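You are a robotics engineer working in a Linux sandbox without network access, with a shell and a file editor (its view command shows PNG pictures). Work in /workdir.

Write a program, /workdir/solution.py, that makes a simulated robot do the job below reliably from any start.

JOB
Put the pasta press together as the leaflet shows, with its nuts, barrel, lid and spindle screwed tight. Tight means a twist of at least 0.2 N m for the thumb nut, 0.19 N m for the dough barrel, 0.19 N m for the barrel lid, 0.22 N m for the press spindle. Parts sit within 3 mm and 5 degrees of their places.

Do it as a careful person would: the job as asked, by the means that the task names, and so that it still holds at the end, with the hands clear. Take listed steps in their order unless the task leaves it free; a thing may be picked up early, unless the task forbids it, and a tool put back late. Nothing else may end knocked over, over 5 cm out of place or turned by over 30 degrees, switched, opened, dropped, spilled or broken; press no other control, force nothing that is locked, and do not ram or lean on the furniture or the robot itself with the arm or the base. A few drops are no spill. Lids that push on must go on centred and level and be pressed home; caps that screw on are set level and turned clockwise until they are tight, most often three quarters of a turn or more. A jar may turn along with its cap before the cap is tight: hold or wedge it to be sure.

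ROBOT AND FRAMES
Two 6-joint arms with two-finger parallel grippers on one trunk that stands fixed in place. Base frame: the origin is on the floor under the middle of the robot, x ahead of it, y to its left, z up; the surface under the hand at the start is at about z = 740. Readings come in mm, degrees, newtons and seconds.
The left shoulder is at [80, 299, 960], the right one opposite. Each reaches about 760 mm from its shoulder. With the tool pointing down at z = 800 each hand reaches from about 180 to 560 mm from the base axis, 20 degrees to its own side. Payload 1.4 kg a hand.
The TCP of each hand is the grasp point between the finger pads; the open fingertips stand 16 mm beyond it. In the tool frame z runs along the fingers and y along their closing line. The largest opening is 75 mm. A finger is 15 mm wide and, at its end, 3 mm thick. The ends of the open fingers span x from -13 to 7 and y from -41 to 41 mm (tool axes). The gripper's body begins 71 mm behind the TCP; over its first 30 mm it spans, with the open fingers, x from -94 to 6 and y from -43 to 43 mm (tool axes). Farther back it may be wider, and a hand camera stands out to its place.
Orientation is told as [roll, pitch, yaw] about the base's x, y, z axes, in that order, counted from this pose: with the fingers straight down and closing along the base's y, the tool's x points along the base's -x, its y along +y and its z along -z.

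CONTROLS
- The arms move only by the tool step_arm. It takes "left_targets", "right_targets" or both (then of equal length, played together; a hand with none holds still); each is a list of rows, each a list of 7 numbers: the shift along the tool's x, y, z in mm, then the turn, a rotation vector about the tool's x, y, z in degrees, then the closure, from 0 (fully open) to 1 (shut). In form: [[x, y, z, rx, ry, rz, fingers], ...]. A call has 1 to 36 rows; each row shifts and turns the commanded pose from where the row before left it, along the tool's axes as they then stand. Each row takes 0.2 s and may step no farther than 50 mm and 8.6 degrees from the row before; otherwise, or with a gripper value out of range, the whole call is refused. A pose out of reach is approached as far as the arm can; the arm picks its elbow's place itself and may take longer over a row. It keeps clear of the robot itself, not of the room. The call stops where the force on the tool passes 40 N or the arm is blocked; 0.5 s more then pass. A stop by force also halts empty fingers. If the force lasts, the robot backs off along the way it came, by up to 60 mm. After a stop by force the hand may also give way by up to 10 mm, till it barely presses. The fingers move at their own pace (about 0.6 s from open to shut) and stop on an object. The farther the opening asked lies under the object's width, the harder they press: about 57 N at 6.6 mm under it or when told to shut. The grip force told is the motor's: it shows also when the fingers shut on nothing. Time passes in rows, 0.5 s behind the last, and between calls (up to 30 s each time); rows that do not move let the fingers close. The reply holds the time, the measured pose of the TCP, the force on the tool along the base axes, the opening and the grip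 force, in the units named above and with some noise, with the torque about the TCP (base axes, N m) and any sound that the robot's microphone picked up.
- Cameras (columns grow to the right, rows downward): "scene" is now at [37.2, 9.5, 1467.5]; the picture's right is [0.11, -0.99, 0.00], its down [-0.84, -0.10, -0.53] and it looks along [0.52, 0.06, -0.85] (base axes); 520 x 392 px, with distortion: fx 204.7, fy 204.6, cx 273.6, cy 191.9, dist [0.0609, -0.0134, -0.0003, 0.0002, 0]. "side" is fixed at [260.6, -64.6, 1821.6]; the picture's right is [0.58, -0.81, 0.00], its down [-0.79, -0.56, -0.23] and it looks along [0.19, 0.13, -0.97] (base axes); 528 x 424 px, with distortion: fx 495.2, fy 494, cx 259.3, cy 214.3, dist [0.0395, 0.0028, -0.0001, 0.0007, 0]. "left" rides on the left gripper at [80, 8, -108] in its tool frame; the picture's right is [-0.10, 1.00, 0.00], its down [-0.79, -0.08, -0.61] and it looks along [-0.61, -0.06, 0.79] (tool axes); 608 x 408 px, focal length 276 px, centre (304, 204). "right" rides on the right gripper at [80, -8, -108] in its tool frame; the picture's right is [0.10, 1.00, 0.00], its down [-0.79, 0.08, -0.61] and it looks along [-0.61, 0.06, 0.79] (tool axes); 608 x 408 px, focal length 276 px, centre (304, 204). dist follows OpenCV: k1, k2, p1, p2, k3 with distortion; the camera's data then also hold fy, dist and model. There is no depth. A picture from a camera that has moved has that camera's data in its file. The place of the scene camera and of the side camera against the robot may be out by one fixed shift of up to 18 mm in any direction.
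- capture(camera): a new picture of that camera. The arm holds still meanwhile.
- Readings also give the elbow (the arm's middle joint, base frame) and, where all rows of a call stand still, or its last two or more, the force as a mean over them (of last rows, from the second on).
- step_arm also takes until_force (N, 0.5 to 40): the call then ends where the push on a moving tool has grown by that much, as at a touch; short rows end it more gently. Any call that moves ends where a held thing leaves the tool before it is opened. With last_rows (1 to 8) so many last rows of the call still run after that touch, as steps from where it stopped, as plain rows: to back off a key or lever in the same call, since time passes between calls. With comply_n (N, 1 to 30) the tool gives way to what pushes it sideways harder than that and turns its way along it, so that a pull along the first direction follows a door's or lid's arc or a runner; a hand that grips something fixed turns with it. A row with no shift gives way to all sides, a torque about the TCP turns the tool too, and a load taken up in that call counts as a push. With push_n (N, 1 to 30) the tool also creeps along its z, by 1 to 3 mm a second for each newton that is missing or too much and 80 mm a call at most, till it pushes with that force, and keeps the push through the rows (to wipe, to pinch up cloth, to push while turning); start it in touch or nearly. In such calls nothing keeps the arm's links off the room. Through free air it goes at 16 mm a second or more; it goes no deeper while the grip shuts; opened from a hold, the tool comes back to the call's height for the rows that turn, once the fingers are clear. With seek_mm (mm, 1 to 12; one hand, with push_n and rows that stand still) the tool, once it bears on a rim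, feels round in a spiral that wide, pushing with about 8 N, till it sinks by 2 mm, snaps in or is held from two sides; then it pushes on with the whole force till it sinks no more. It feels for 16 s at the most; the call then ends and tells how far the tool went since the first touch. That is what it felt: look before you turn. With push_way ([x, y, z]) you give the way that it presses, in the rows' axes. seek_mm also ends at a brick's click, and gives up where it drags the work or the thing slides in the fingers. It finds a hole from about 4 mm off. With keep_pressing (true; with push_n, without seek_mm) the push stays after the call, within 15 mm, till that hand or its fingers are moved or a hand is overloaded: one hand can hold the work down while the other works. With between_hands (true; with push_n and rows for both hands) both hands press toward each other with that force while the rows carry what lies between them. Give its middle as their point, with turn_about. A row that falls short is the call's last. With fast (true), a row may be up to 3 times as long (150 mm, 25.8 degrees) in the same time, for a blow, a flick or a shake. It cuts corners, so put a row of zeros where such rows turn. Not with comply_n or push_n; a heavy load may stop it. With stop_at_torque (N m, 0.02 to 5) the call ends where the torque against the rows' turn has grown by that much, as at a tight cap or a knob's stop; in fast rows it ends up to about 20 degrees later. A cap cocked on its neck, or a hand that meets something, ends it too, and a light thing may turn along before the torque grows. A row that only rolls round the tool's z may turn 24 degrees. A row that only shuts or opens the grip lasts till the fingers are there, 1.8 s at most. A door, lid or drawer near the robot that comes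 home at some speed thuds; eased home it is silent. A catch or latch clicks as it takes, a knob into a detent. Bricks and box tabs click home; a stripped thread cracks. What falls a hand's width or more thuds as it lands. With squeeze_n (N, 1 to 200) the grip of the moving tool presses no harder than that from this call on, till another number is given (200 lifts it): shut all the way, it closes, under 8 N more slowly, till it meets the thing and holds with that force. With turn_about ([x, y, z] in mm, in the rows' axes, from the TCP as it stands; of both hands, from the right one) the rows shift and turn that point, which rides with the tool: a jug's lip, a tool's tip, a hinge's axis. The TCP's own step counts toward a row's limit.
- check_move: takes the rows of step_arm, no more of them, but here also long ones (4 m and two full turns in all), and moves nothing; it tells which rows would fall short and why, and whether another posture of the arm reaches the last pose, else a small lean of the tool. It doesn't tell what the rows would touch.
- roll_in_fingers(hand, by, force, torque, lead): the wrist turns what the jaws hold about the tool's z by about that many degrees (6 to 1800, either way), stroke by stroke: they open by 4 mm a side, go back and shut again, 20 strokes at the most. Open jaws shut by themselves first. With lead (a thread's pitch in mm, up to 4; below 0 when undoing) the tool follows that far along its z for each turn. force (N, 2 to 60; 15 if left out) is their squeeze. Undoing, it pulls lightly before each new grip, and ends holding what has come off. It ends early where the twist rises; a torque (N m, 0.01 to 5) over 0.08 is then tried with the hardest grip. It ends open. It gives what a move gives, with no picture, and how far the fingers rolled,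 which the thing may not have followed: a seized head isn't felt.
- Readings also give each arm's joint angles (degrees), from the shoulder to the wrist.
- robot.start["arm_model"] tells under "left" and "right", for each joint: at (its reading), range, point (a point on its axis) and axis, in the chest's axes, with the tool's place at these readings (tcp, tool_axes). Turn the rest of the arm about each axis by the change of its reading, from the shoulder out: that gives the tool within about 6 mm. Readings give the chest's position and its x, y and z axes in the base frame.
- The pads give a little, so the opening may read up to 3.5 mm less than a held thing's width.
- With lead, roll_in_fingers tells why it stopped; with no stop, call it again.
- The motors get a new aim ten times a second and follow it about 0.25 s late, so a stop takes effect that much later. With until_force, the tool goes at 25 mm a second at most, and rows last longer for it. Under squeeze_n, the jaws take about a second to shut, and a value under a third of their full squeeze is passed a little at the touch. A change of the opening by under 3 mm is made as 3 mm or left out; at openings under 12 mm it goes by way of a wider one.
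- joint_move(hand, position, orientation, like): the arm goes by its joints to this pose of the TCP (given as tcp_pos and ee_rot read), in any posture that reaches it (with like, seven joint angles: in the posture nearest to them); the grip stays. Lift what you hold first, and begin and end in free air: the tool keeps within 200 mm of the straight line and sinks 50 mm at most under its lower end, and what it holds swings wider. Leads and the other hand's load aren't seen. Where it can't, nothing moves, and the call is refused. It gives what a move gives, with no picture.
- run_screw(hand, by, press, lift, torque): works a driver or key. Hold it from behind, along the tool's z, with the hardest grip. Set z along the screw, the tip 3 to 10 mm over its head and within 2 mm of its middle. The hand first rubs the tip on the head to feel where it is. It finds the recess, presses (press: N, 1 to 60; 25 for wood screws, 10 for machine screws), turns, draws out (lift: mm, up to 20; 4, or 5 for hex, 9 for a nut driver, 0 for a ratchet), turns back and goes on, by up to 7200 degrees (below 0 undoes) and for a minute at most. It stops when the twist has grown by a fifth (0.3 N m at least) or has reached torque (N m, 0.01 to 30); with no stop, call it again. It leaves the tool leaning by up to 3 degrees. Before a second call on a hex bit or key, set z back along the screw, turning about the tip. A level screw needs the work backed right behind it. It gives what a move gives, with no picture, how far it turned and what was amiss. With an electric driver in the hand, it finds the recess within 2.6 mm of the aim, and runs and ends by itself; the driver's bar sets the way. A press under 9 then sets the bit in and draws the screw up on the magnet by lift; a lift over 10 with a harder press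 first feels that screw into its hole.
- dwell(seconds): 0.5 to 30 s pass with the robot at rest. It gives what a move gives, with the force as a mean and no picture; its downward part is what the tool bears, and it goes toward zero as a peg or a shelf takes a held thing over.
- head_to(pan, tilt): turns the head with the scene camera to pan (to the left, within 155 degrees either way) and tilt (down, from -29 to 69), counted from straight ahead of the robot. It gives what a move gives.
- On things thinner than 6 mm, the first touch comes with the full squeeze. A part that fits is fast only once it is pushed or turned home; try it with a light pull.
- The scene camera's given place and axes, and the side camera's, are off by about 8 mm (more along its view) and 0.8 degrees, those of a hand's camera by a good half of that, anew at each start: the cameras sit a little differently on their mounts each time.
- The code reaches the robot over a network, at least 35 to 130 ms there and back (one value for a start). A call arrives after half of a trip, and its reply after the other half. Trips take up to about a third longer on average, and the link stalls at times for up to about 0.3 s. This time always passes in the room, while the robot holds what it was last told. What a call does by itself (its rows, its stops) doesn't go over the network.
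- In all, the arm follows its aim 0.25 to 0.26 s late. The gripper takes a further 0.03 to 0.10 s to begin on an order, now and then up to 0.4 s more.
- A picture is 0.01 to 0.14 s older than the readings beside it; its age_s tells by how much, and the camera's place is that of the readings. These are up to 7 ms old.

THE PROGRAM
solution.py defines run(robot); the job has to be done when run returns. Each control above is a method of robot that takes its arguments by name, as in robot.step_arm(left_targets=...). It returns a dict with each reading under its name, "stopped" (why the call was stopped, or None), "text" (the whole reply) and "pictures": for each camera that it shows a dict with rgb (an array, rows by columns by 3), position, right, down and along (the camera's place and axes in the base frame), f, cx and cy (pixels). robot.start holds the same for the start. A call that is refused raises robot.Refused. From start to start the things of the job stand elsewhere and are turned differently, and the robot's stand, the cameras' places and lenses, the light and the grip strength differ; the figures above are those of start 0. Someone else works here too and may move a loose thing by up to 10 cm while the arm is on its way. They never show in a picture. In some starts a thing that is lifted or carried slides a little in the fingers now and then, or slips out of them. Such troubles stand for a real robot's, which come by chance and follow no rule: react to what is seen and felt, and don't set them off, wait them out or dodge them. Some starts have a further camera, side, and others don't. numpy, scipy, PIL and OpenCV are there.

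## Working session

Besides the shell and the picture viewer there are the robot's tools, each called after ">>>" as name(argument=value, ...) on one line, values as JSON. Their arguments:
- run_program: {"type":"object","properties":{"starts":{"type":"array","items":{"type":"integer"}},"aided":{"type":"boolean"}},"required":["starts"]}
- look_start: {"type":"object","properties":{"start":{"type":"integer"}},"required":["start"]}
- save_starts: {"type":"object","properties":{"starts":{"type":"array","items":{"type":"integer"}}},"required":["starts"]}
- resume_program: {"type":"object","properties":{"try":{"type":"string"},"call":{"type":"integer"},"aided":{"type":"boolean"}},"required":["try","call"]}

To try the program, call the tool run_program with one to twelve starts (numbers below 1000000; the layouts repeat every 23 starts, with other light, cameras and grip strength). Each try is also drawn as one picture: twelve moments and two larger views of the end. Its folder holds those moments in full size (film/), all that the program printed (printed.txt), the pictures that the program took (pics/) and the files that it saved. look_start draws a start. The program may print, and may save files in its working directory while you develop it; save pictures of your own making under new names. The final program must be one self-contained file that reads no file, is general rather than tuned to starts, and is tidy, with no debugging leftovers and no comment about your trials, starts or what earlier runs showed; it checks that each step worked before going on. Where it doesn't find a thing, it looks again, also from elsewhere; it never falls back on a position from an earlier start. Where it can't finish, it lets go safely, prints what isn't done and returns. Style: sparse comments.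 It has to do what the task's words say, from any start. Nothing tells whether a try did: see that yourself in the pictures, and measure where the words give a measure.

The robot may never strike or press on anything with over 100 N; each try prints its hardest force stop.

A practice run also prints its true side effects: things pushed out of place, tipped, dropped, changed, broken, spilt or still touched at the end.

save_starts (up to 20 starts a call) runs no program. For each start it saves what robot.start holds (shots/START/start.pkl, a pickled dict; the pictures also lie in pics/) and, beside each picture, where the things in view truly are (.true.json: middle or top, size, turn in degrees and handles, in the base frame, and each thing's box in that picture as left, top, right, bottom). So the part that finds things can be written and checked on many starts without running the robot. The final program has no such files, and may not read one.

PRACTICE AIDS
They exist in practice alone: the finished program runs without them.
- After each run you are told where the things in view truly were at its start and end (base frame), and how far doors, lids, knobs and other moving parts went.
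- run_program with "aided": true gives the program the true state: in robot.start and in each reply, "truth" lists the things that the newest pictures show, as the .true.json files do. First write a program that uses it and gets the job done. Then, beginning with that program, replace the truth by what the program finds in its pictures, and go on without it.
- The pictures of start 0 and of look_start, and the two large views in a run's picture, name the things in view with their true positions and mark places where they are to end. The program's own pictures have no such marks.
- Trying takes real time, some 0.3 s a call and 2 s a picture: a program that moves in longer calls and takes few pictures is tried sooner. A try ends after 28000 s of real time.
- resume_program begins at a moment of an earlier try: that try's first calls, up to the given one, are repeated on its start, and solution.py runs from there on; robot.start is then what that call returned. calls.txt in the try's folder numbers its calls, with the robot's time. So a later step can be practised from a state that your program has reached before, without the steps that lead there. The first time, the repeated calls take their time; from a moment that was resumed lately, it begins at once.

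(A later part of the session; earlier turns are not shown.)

```bash
cd /workdir; ls runs/004_start0 runs/004_start0/pics; head -c 5500 runs/004_start0/printed.txt; head -20 runs/004_start0/calls.txt
```

```text
runs/004_start0:
calls.txt
film
film.png
log.pkl
pics
printed.txt
solution.py

runs/004_start0/pics:
000_left.json
000_left.png
000_right.json
000_right.png
000_scene.json
000_scene.png
000_side.json
000_side.png
002_left.json
002_left.png
004_left.json
004_left.png
006_left.json
006_left.png
008_left.json
008_left.png
011_left.json
011_left.png
013_left.json
013_left.png
016_left.json
016_left.png
018_left.json
018_left.png
021_left.json
021_left.png
025_left.json
025_left.png
029_right.json
029_right.png
033_right.json
033_right.png
037_right.json
037_right.png
040_right.json
040_right.png
042_right.json
042_right.png
/workdir/runs/004_start0 ['.link', 'solution.py', 'printed.txt', 'pics'] True 3.13.15 (main, Aug  5 2026, 12:25:43) [GCC 15.3.0] 2
['Refused', 'start']
left [400. 250. 950.] [0, 0, 0] -> [391.6, 257.2, 951.0] [1.0, 0.7, -0.6] [-9.1, 2.1, -3.4] [7.0, 24.5, 0.0, 81.5, 74.8, 90.9, 6.3] None [] 1.04
time: 1.3
left_tcp_pos: [391.6, 257.2, 951.0]
left_ee_rot: [1.0, 0.7, -0.6]
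left_force: [-9.1, 2.1, -3.4]
left_moment: [0.1, 0.01, -0.07]
left_finger_gap: 74.9
left_gripper_force: 0.1
left_joint angles: [7.0, 24.5, 0.0, 81.5, 74.8, 90.9, 6.3]
left_elbow: [188.1, 284.0, 1200.0]
right_tcp_pos: [300.6, -394.6, 985.7]
right_ee_rot: [0.2, 1.5, -0.8]
right_force: [0.7, -0.1, 0.2]
right_moment: [0.02, -0.01, 0.0]
right_finger_gap: 74.9
right_gripper_force: 0.1
right_joint angles: [-18.3, 7.4, 0.0, 95.7, 78.4, 90.3, -17.5]
right_elbow: [111.0, -317.0, 1222.2]
left joints allow a turn about the tool's z of: [130.0, -110.0]
chest position: [-0.1, 0.1, 959.8]
chest axes: [[1.0, 0.0, 0.0], [0.0, 1.0, 0.0], [0.0, 0.0, 1.0]]
head pan, tilt: [6.5, 58.2]
cap ['left'] 0.98
taken
dict_keys(['stopped', 'text', 'taken', 'truth', 'pictures'])
left [600. 120. 960.] [0, -30, 0] -> [587.9, 127.6, 963.6] [-1.3, -29.1, -0.5] [-3.2, 2.1, -0.5] [19.1, 60.8, 0.0, 18.0, 73.1, 97.7, 16.3] None [] 2.26
cap ['left'] 0.92
left [640.  60. 920.] [0, -30, 0] -> [590.7, 126.1, 972.9] [-1.5, -30.7, 0.0] [-0.8, 0.7, 1.8] [19.3, 61.0, 0.0, 15.8, 73.5, 98.3, 16.7] None [] 0.96
cap ['left'] 0.88
left [640. 120. 960.] [0, -20, 0] -> [590.5, 126.8, 968.2] [-1.3, -30.2, -0.1] [-5.4, 1.4, 0.2] [19.3, 60.8, 0.0, 17.2, 72.8, 98.3, 16.7] None [] 0.88
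cap ['left'] 0.89
left [480.  60. 900.] [0, 0, 0] -> [433.6, 75.8, 856.1] [3.0, -5.8, -1.3] [8.9, -4.8, 0.0] [30.2, 46.2, 0.0, 67.4, 62.8, 95.4, 28.9] None [] 2.19
cap ['left'] 1.08
left [500. 215. 830.] [0, 0, 0] -> [460.1, 224.1, 802.8] [1.7, -6.4, 1.3] [8.8, -1.9, 0.3] [10.6, 42.3, 0.0, 87.1, 44.7, 92.9, 11.9] None [] 1.94
cap ['left'] 0.9
left [520. 426. 820.] [0, 0, 0] -> [495.5, 434.7, 807.9] [1.6, -10.2, 1.2] [-10.5, -2.7, 0.3] [-16.2, 48.3, 0.0, 74.9, 46.7, 88.9, -14.7] None [] 1.91
cap ['left'] 1.49
left [385. 368. 800.] [0, 0, 0] -> [348.5, 375.9, 757.0] [-0.3, -5.3, -0.3] [4.5, 4.2, -1.6] [-13.6, 30.0, 0.0, 122.1, 22.8, 88.5, -13.8] None [] 1.88
cap ['left'] 0.84
left [385. 368. 880.] [0, 0, 0] -> [346.8, 376.4, 828.4] [0.5, -8.4, -0.1] [-1.1, -0.6, -4.3] [-13.8, 16.5, 0.0, 121.1, 34.2, 88.5, -13.7] None [] 1.49
left [340. 207. 860.] [0, 0, 0] -> [306.9, 218.7, 820.5] [0.4, -7.9, -1.9] [1.7, 5.2, 7.8] [17.3, 11.1, 0.0, 130.4, 30.9, 92.5, 15.3] None [] 1.98
cap ['left'] 0.98
left [640. 167. 860.] [0, 0, 0] -> [561.7, 173.8, 857.9] [0.0, -10.8, 0.4] [-7.4, 1.0, 0.2] [13.8, 71.4, 0.0, 19.0, 79.1, 92.6, 13.9] None [] 3.1
left [645. 150. 830.] [0, 0, 0] -> [568.1, 171.7, 860.9] [-0.4, -12.4, 0.4] [-0.5, 0.0, 1.9] [13.8, 73.1, 0.0, 15.0, 79.8, 92.6, 13.9] None [] 1.48
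cap ['left'] 0.8
left [400. 350. 950.] [0, 0, 0] -> [310.4, 378.4, 920.9] [1.3, -9.5, 1.5] [6.1, 1.1, 1.3] [-15.7, -0.1, 0.0, 117.4, 53.3, 89.0, -14.0] None [] 2.35
right [ 620. -182.  820.] [0, 0, 0] -> [528.4, -245.9, 871.3] [0.3, -1.1, 0.6] [-0.7, -0.7, 0.4] [6.0, 67.1, 0.0, 25.2, 86.5, 89.8, 5.4] None [] 2.11
cap ['right'] 1.32
right [ 620. -182.  860.] [0, 0, 0] -> [518.7, -246.8, 863.6] [0.0, 2.1, 0.5] [10.9, 0.3, 0.7] [6.0, 69.5, 0.0, 22.9, 89.7, 89.8, 5.5] None [] 0.86
right [ 420. -117.  860.] [0, 0, 0] -> [320.1, -181.4, 868.6] [-0.2, 1.9, 1.0] [4.5, 1.4, -0.7] [21.2, 18.6, 0.0, 109.2, 54.0, 89.5, 20.2] None [] 1.99
right [ 420. -117.  830.] [0, 0, 0] -> [315.1, -181.5, 850.3] [0.0, 1.3, 0.2] [-2.3, -1.9, 1.8] [21.4, 18.8, 0.0, 113.4, 49.0, 89.5, 21.2] None [] 0.86
cap ['right'] 0.93
right [ 420. -239.  830.] [0, 0, 0] -> [318.9, -296.1, 840.5] [0.1, 1.8, -2.0] [7.7, 0.7, -1.8] [0.4, 16.8, 0.0, 118.9, 46.1, 89.9, 2.4] None [] 1.55
right [ 420. -239.  780.] [0, 0, 0] -> [317.0, -297.8, 800.0] [0.1, 1.1, -0.7] [-0.3, 0.9, 3.4] [0.3, 21.4, 0.0, 123.6, 36.1, 89.9, 0.9] None [] 1.11
cap ['right'] 1.43
right [ 420. -239.  900.] [0, 0, 0] -> [325.4, -301.9, 904.5] [0.1, -0.4, -0.7] [-0.8, 1.4, -2.9] [-0.5, 10.2, 0.0, 110.9, 58.6, 89.9, 0.1] None [] 1.48
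right [525.  35. 900.] [0, 0, 0] -> [432.4, -29.7, 917.8] [1.9, -1.8, 1.0] [-5.9, -5.4, -1.2] [32.8, 56.2, 0.0, 35.5, 85.8, 89.3, 31.9] None [] 2.37
cap ['right'] 0.85
right [525.  35. 865.] [0, 0, 0] -> [421.4, -36.0, 888.4] [0.1, 1.1, 0.5] [0.1, 0.1, 1.8] [32.9, 54.8, 0.0, 45.4, 80.6, 89.3, 32.4] None [] 0.86
cap ['right'] 0.8
1 1.3 s step_arm
2 1.3 s capture
3 3.3 s step_arm
4 3.4 s capture
5 4.1 s step_arm
6 4.2 s capture
7 5.0 s step_arm
8 5.0 s capture
9 6.8 s step_arm
10 6.9 s capture
11 8.4 s step_arm
12 8.5 s capture
13 10.5 s step_arm
14 10.5 s capture
15 12.1 s step_arm
16 12.1 s capture
17 13.3 s step_arm
18 14.9 s step_arm
19 14.9 s capture
20 17.2 s step_arm
```

View /workdir/runs/004_start0/film.png

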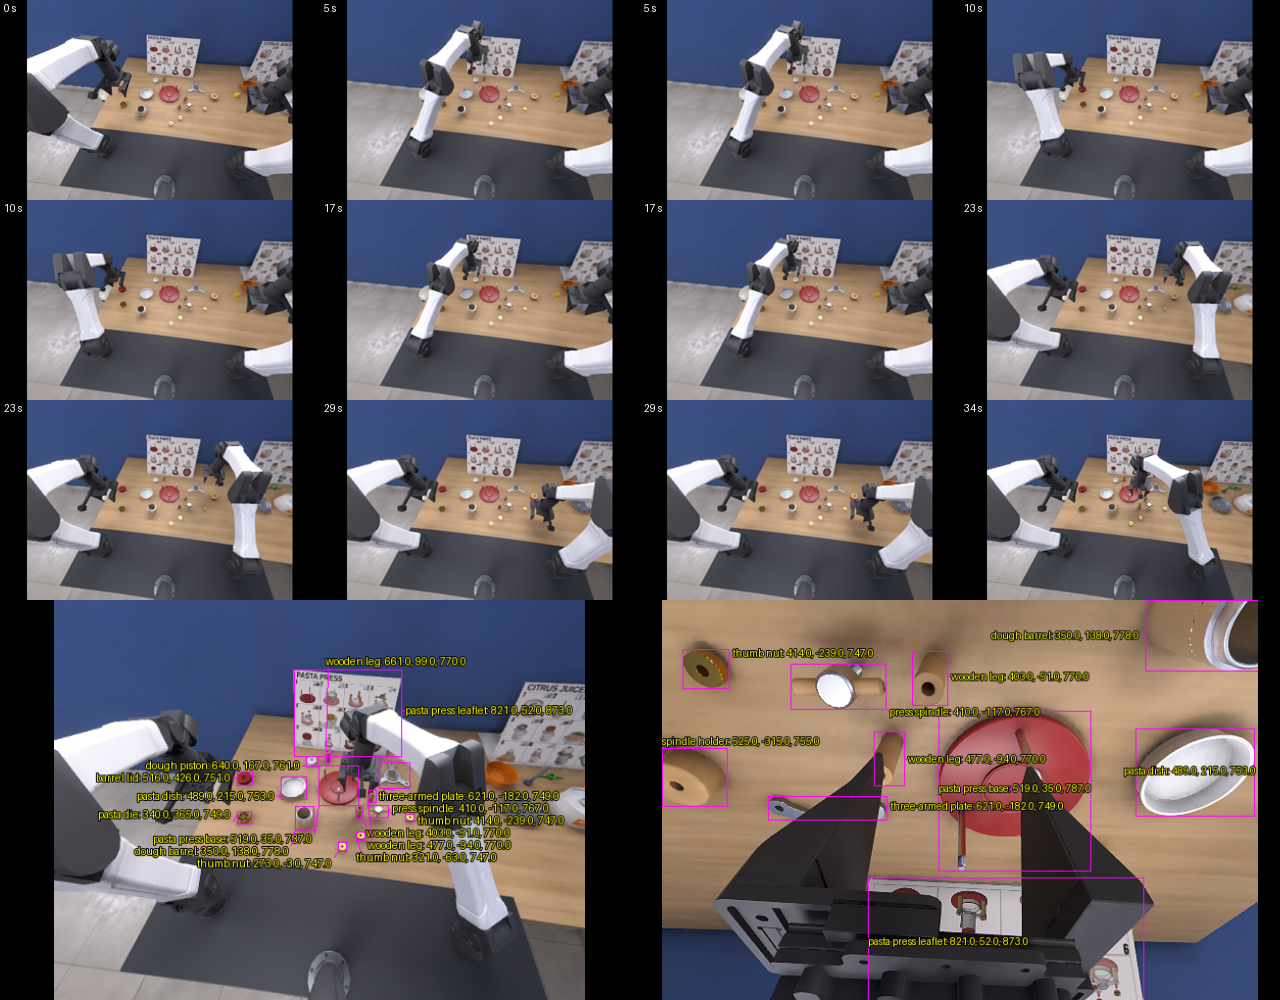

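```bash
cd /workdir; cat > dev/mont.py <<'E'
import sys
from PIL import Image, ImageDraw
def mont(files,out,cols=2,scale=1.0,crop=None):
    ims=[Image.open(f).convert('RGB') for f in files]
    if crop: ims=[i.crop(crop) for i in ims]
    ims=[i.resize((int(i.width*scale),int(i.height*scale)),Image.LANCZOS) for i in ims]
    w=max(i.width for i in ims);h=max(i.height for i in ims)
    W=Image.new('RGB',(w*cols,h*((len(ims)+cols-1)//cols)))
    for k,i in enumerate(ims):
        ImageDraw.Draw(i).text((3,3),files[k].split('/')[-1],fill=(0,255,0))
        W.paste(i,((k%cols)*w,(k//cols)*h))
    W.save(out)
if __name__=='__main__':
    mont(sys.argv[4:],sys.argv[1],int(sys.argv[2]),float(sys.argv[3]))
E
cd runs/004_start0/pics; python3 /workdir/dev/mont.py /tmp/a.png 3 1 00[2468]_left.png 01?_left.png 02?_left.png 029_right.png 033_right.png
```

```text
(no output)
```

View /tmp/a.png

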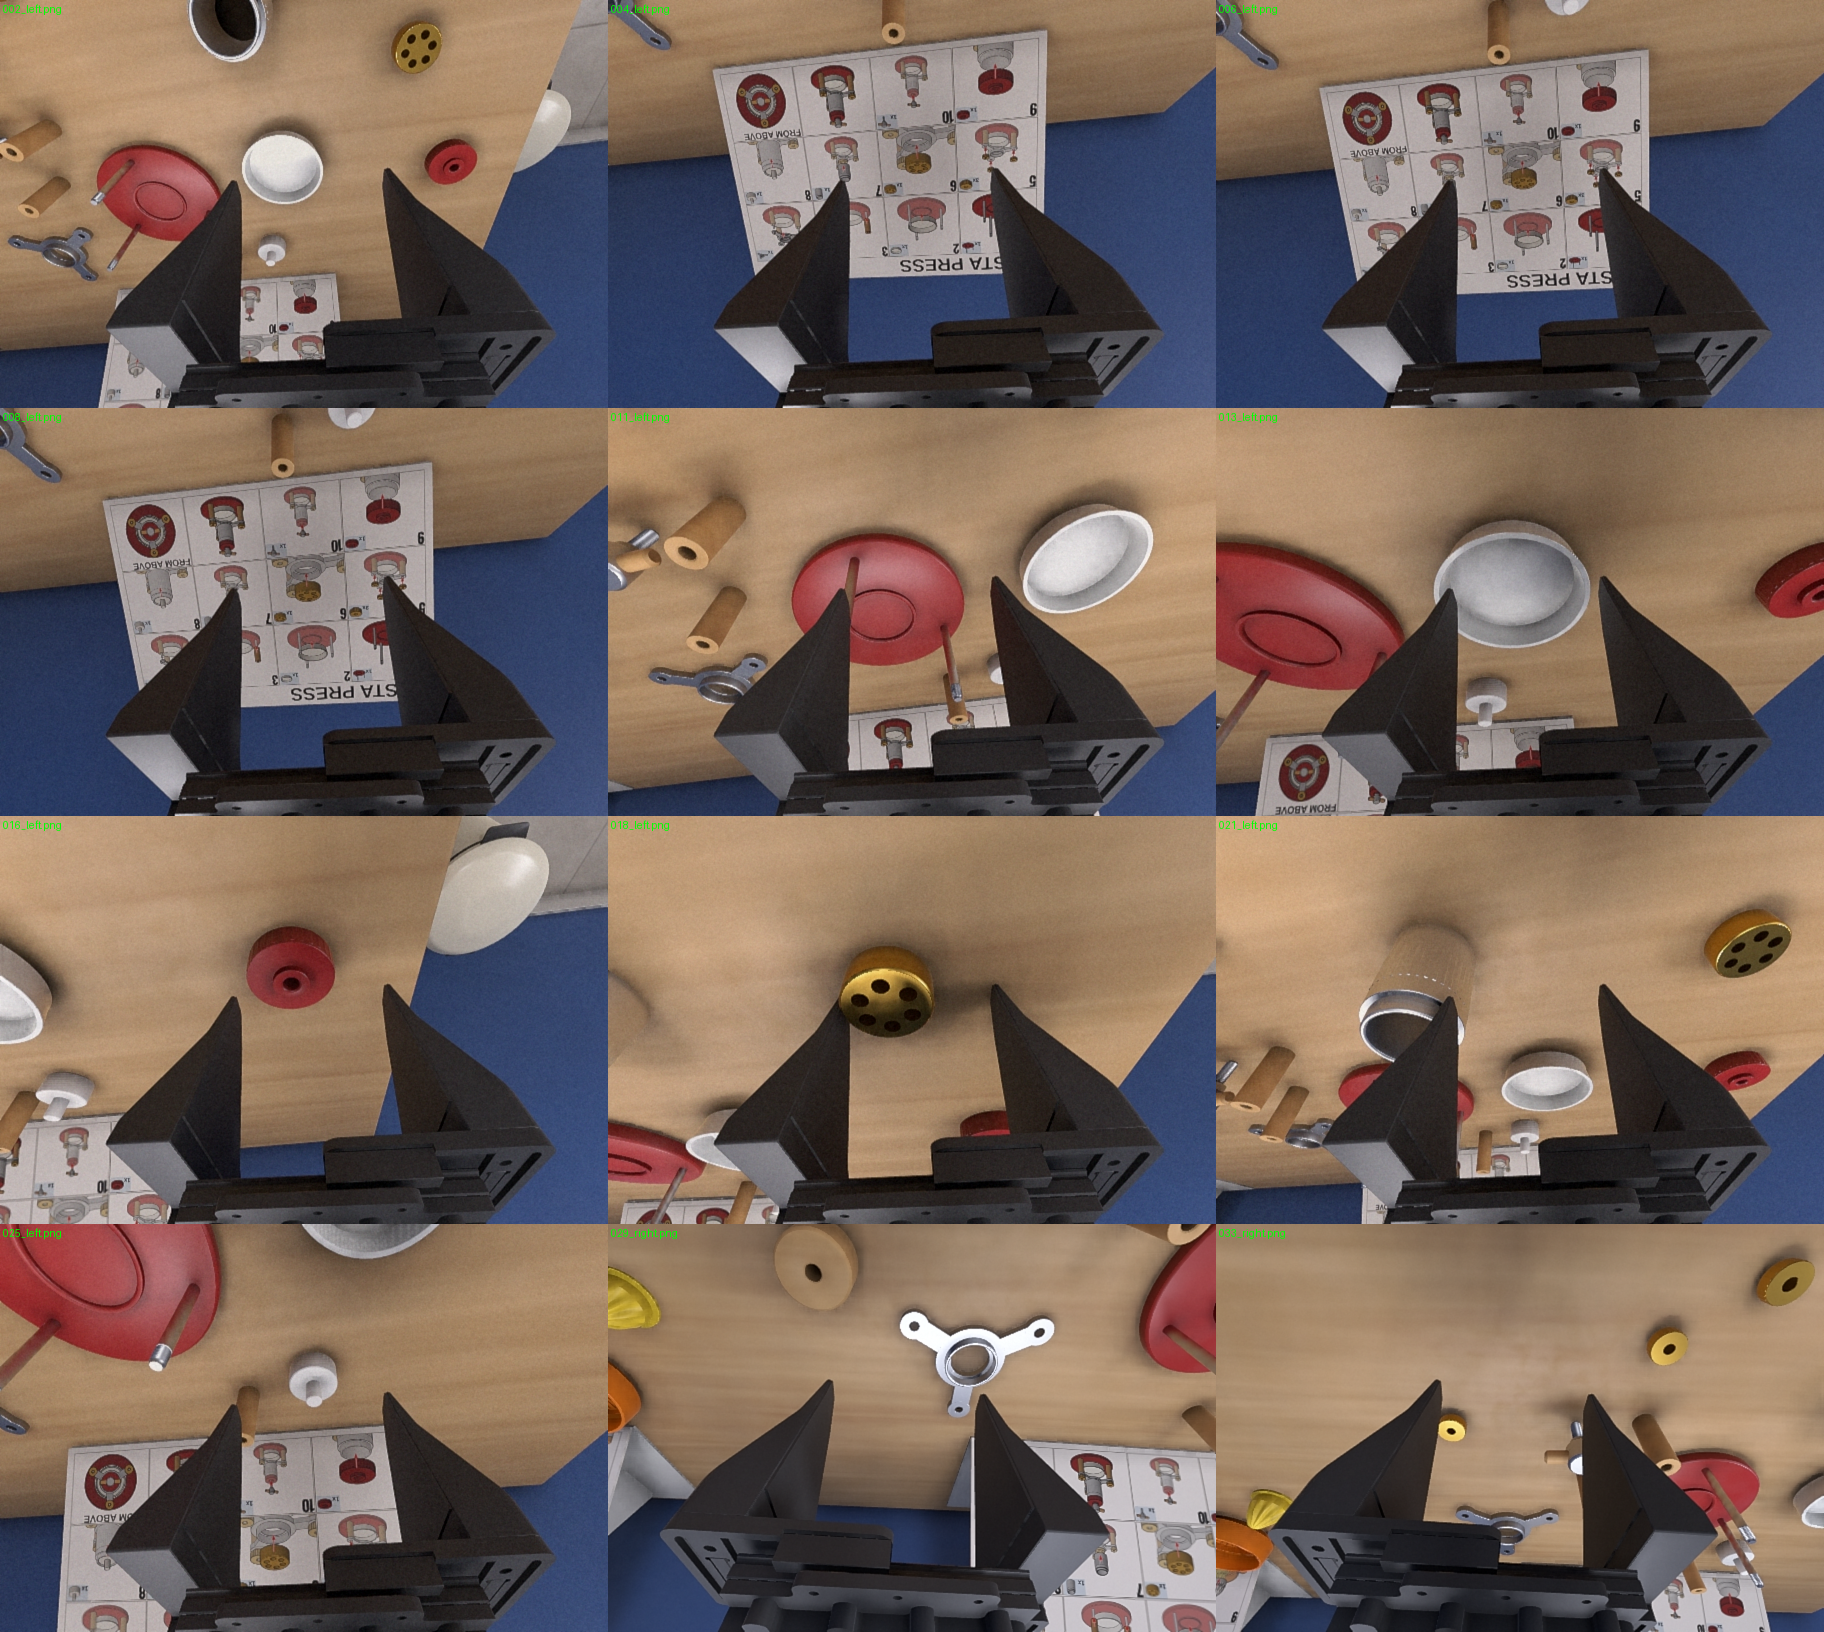

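```bash
cd /workdir; python3 -c "
import cv2,numpy as np
im=cv2.imread('runs/004_start0/pics/008_left.png')
src=np.float32([[434,290],[133,302],[102,93],[433,54]])
dst=np.float32([[0,0],[1400,0],[1400,1100],[0,1100]])
cv2.imwrite('/tmp/a.png',cv2.warpPerspective(im,cv2.getPerspectiveTransform(src,dst),(1400,1100),flags=cv2.INTER_CUBIC))
"
```

```text
(no output)
```

View /tmp/a.png

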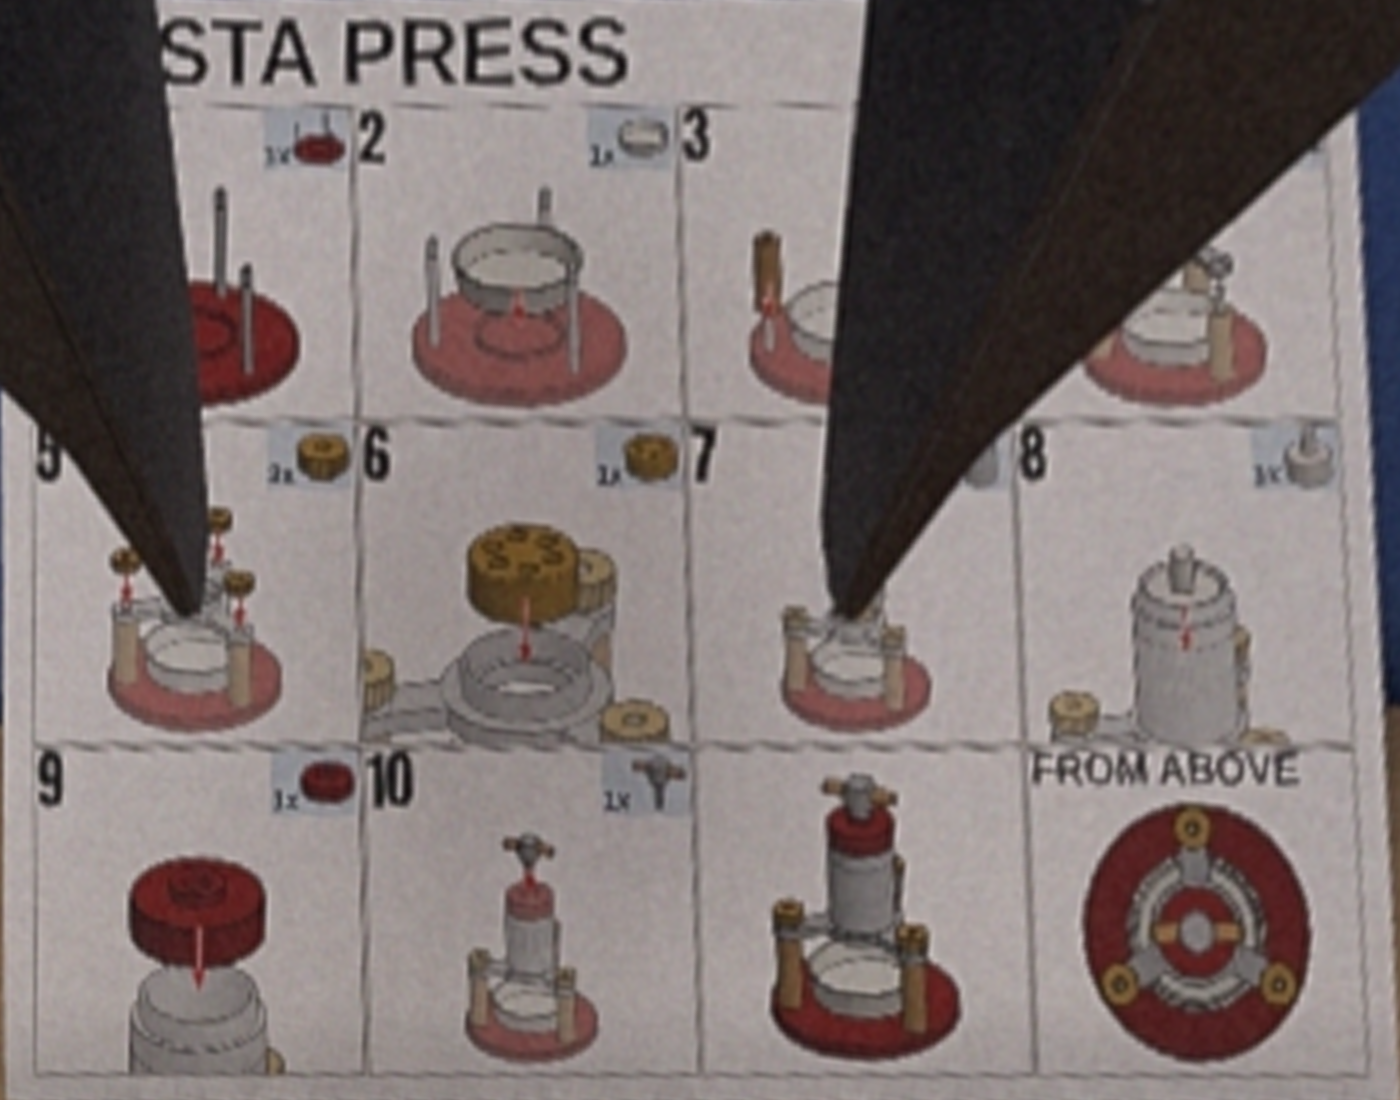

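```bash
cd /workdir; cat > /tmp/kin.py <<'E'
import pickle,numpy as np
from scipy.spatial.transform import Rotation as Rot
np.set_printoptions(precision=3,suppress=True,linewidth=150)
for s in (0,1,5):
  st=pickle.load(open(f'shots/{s}/start.pkl','rb'))
  for h in('left','right'):
    m=st['arm_model'][h]
    P=np.array(m['point']);A=np.array(m['axis']);q=np.array(m['at'])
    R=np.eye(3);t=np.zeros(3);out=[]
    for i in range(7):
        a=R@A[i];p=R@P[i]+t
        out.append((p,a))
        if np.linalg.norm(a)>0:
            Q=Rot.from_rotvec(-q[i]*a/np.linalg.norm(a),degrees=True).as_matrix()
            R=Q@R;t=Q@(t-p)+p
    print(s,h)
    if s==0:
      for p,a in out: print('  ',p,a)
    print('  tcp',R@m['tcp']+t,(R@np.array(m['tool_axes']).T).T.ravel())
E
python3 /tmp/kin.py
```

```text
0 left
   [ 60.  300.  -40.9] [ 0.  0. -1.]
   [ 80.012 299.96    0.   ] [0. 1. 0.]
   [ 80.012 299.96   -0.   ] [0. 0. 0.]
   [ 79.969 300.    263.953] [ 0.  1. -0.]
   [ 19.913 299.924 509.01 ] [0. 1. 0.]
   [-19.52  299.955 582.991] [-1.  0. -0.]
   [ 19.955 264.623 583.008] [-0.  1. -0.]
  tcp [ 63.926 133.644 583.027] [ 1.  0.  0. -0.  0.  1.  0. -1.  0.]
0 right
   [  60.  -300.   -40.9] [0. 0. 1.]
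   [  80.017 -300.009    0.   ] [-0.  1.  0.]
   [  80.017 -300.009   -0.   ] [0. 0. 0.]
   [  79.96  -299.982  263.973] [-0.  1.  0.]
   [  19.931 -299.988  509.034] [-0.  1.  0.]
   [ -19.526 -299.97   582.973] [1. 0. 0.]
   [  19.989 -264.674  583.024] [-0.  1.  0.]
  tcp [  63.924 -133.629  583.039] [ 1.  0.  0.  0.  0. -1. -0.  1.  0.]
1 left
  tcp [ 63.982 133.683 583.   ] [ 1.  0. -0.  0.  0.  1.  0. -1.  0.]
1 right
  tcp [  63.957 -133.661  582.851] [ 1. -0. -0. -0. -0. -1.  0.  1. -0.]
5 left
  tcp [ 64.053 133.803 582.972] [ 1. -0.  0. -0.  0.  1. -0. -1. -0.]
5 right
  tcp [  64.001 -133.735  582.954] [ 1. -0.  0.  0. -0. -1.  0.  1. -0.]
```

```bash
mkdir -p /workdir/dev/src /workdir/dev/exp; cd /workdir/dev; cat > kin0.py <<'E'
import numpy as np, pickle, time
from scipy.spatial.transform import Rotation as Rot
R0=np.diag([-1.,1,-1])
def rot_of(rpy): return Rot.from_euler('xyz',rpy,degrees=True).as_matrix()@R0
def rpy_of(R): return Rot.from_matrix(R@R0).as_euler('xyz',degrees=True)
def rv(v): return Rot.from_rotvec(v,degrees=True).as_matrix()
def rvof(R): return Rot.from_matrix(R).as_rotvec(degrees=True)
def Rx(a): return rv([a,0,0])
def Ry(a): return rv([0,a,0])
def Rz(a): return rv([0,0,a])
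SIDE={'left':1,'right':-1}
# canonical joints: azimuth, shoulder, elbow, wrist pitch, wrist side, roll
def canon(h,q7):
    s=SIDE[h]; q=q7
    return np.array([-s*q[0],q[1],q[3],q[4],s*(90-q[5]),-s*q[6]])
TOOL=np.eye(3)
def fk(h,q):
    R=Rz(q[0]); p=np.array([60.,300*SIDE[h],960])+R@[20,0,0]
    R=R@Ry(q[1]); p=p+R@[0,0,264]
    R=R@Ry(q[2]); p=p+R@[-60,0,245]
    R=R@Ry(q[3]); p=p+R@[0,0,74]
    R=R@Rx(q[4])@Rz(q[5])
    return p+R@[44,0,166.3],R
L1,L2,BEND=264.,np.hypot(60,245),np.degrees(np.arctan2(60,245))
def ik(h,p,R):
    w=np.asarray(p)-R@[44,0,166.3]-[60,300*SIDE[h],960]
    az=np.degrees(np.arctan2(w[1],w[0])); M=Rz(-az)@R
    pitch=np.degrees(np.arctan2(M[0,2],M[2,2]))%360; side=-np.degrees(np.arcsin(M[1,2]))
    N=(Ry(pitch)@Rx(side)).T@M; roll=np.degrees(np.arctan2(N[1,0],N[0,0]))
    r=np.hypot(w[0],w[1])-20-74*np.sin(np.radians(pitch)); z=w[2]-74*np.cos(np.radians(pitch))
    c=(r*r+z*z-L1*L1-L2*L2)/(2*L1*L2)
    if abs(c)>1: return None
    e=np.arccos(c); sh=np.degrees(np.arctan2(r,z)-np.arctan2(L2*np.sin(e),L1+L2*c)); el=np.degrees(e)+BEND
    return np.array([az,sh,el,pitch-sh-el,side,roll])
def ok(q,m=2):
    return q is not None and q[2]>BEND+8 and q[2]<175-m and abs(q[3])<88-m and abs(q[4])<88-m and abs(q[5])<118-m and -88<q[1]<118
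class Rig:
    def __init__(s,robot):
        s.robot=robot; s.r=robot.start; s.log=[('start',{},robot.start)]
        s.cmd={h:s.pose(h) for h in SIDE}; s.g={h:0. for h in SIDE}
    def call(s,name,**k):
        t=time.time(); r=getattr(s.robot,name)(**k); r['wall']=time.time()-t
        s.log.append((name,dict(k,cmd=dict(s.cmd)),r))
        if 'left_tcp_pos' in r: s.r=r
        return r
    def pose(s,h): return np.array(s.r[h+'_tcp_pos']),rot_of(s.r[h+'_ee_rot'])
    def q(s,h): return canon(h,s.r[h+'_joint angles'])
    def rows(s,h,path,step=35,turn=7):
        p0,Ra=s.cmd[h]; rows=[]
        for p,Rb in path:
            p=np.array(p,float); v=rvof(Ra.T@Rb)
            n=int(max(1,np.ceil(np.linalg.norm(p-p0)/step),np.ceil(np.linalg.norm(v)/turn)))
            R=Ra
            for i in range(n):
                rows.append([float(x) for x in (*(R.T@(p-p0)/n),*(v/n),s.g[h])]); R=R@rv(v/n)
            p0,Ra=p,Rb
        s.cmd[h]=(p0,Ra); return rows
    def go(s,h,p,R,step=35,**k): return s.path(h,[(p,R)],step,**k)
    def path(s,h,path,step=35,**k):
        rows=s.rows(h,path,step)
        for i in range(0,len(rows),36): r=s.call('step_arm',**{h+'_targets':rows[i:i+36]},**k)
        return r
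    def cap(s,c): return s.call('capture',camera=c)
    def show(s,h,tag=''):
        r=s.r; qc=ik(h,*s.cmd[h]); qm=ik(h,*s.pose(h))
        print(tag,h[0],'t',r['time'],'dp',np.round(s.pose(h)[0]-s.cmd[h][0],1),'dq',None if qc is None or qm is None else np.round(qm-qc,2),'F',r[h+'_force'],r['stopped'] or '')
    def save(s): pickle.dump(s.log,open('log.pkl','wb'))
np.set_printoptions(precision=2,suppress=True,linewidth=170)
E
cd /workdir; python3 - <<'E'
import sys; sys.path.insert(0,'dev')
from kin0 import *
log=pickle.load(open('runs/004_start0/log.pkl','rb'))
for t,r in log[::3]:
    if t=='go':
        for h in SIDE:
            q=canon(h,r[h+'_joint angles']); p,R=fk(h,q)
            print(h,p-r[h+'_tcp_pos'],rpy_of(R)-r[h+'_ee_rot'],ik(h,r[h+'_tcp_pos'],rot_of(r[h+'_ee_rot']))-q)
E
```

```text
left [ 0.08 -0.16 -0.35] [-0.02 -0.   -0.1 ] [ 0.03 -0.02 -0.05  0.08 -0.02 -0.07]
right [-0.09  0.21 -0.04] [-0.03  0.02  0.01] [-0.05  0.02 -0.04  0.01 -0.04 -0.05]
left [ 0.04 -0.41 -0.17] [ 0.01 -0.03  0.01] [ 0.05  0.09 -0.23  0.16  0.05  0.05]
right [-0.09  0.11 -0.04] [-0.03  0.02  0.01] [-0.04  0.02 -0.03  0.01 -0.04 -0.03]
left [-0.55 -0.04 -0.45] [-0.07  0.15  0.07] [-0.03 -0.08  0.04 -0.13 -0.03  0.03]
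right [-0.09  0.11 -0.04] [-0.03  0.02  0.01] [-0.04  0.02 -0.03  0.01 -0.04 -0.03]
left [-0.46  0.12 -0.12] [0.03 0.05 0.11] [-0.03  0.04 -0.07 -0.01  0.05  0.07]
right [0.04 0.14 0.25] [ 0.03 -0.   -0.  ] [-0.    0.02  0.04 -0.04  0.03 -0.01]
left [-0.06  0.12  0.08] [0.03 0.05 0.11] [-0.01 -0.03  0.05 -0.05  0.06  0.1 ]
right [0.39 0.13 0.11] [-0.02  0.    0.1 ] [-0.05 -0.05  0.11 -0.06 -0.02  0.05]
left [-0.2  -0.   -0.12] [ 0.03 -0.05  0.01] [-0.    0.09 -0.11  0.08  0.02  0.01]
right [-0.11 -0.3   0.36] [ 0.02  0.05 -0.11] [ 0.04  0.05 -0.03 -0.06  0.04 -0.07]
```

```bash
cd /workdir; cat > dev/exp/e2.py <<'E'
def run(robot):
    g=Rig(robot); h='left'
    t0=time.time()
    g.go(h,[380,200,920],rot_of([0,0,0])); g.show(h,'first')
    for i in range(3): g.go(h,*g.cmd[h]); g.show(h,'still')
    g.call('dwell',seconds=5); g.show(h,'dwell')
    for ax in range(3):
        for sg in (1,-1):
            for i in range(8):
                p=g.cmd[h][0].copy(); p[ax]+=3*sg; g.go(h,p,g.cmd[h][1]); g.show(h,f'ax{ax} {sg}')
    rng=np.random.default_rng(1)
    for k in range(4):
        p=np.array([380,150,900])+rng.uniform(-50,50,3); R=rot_of([0,0,rng.uniform(-60,20)])
        g.go(h,p,R); g.show(h,'jump')
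        q=ik(h,p,R); path=[]
        for i in range(10):
            a=3.0*(1-i/10)*(-1)**i
            path.append(fk(h,q+a*np.array([1,1,1,1,1,1])))
        path.append((p,R))
        rows=[]
        g.path(h,path,step=50); g.show(h,'dither')
    for h in SIDE:
        s=SIDE[h]; n=0
        g.go(h,[350,s*250,950],rot_of([0,0,0]))
        while n<14:
            p=np.array([rng.uniform(280,600),s*rng.uniform(-30,400),rng.uniform(890,980)])
            az=np.degrees(np.arctan2(p[1]-s*300,p[0]-60))
            R=Rz(az)@Ry(-rng.choice([0,0,0,20,40]))@Rz(rng.uniform(-100,100)*(n%2))@R0
            if not ok(ik(h,p,R),4): continue
            qa=ik(h,*g.cmd[h]); qb=ik(h,p,R)
            path=[fk(h,qa+(qb-qa)*t) for t in np.linspace(0,1,6)[1:]]
            if min(x[0][2] for x in path)<880: continue
            g.path(h,path); g.show(h,'pose'); g.cap(h); n+=1
        g.go(h,[300,s*450,980],rot_of([0,0,s*20]))
    print('wall',t0,time.time())
    g.save()
E
cat dev/kin0.py dev/exp/e2.py > solution.py
```

```text
(no output)
```

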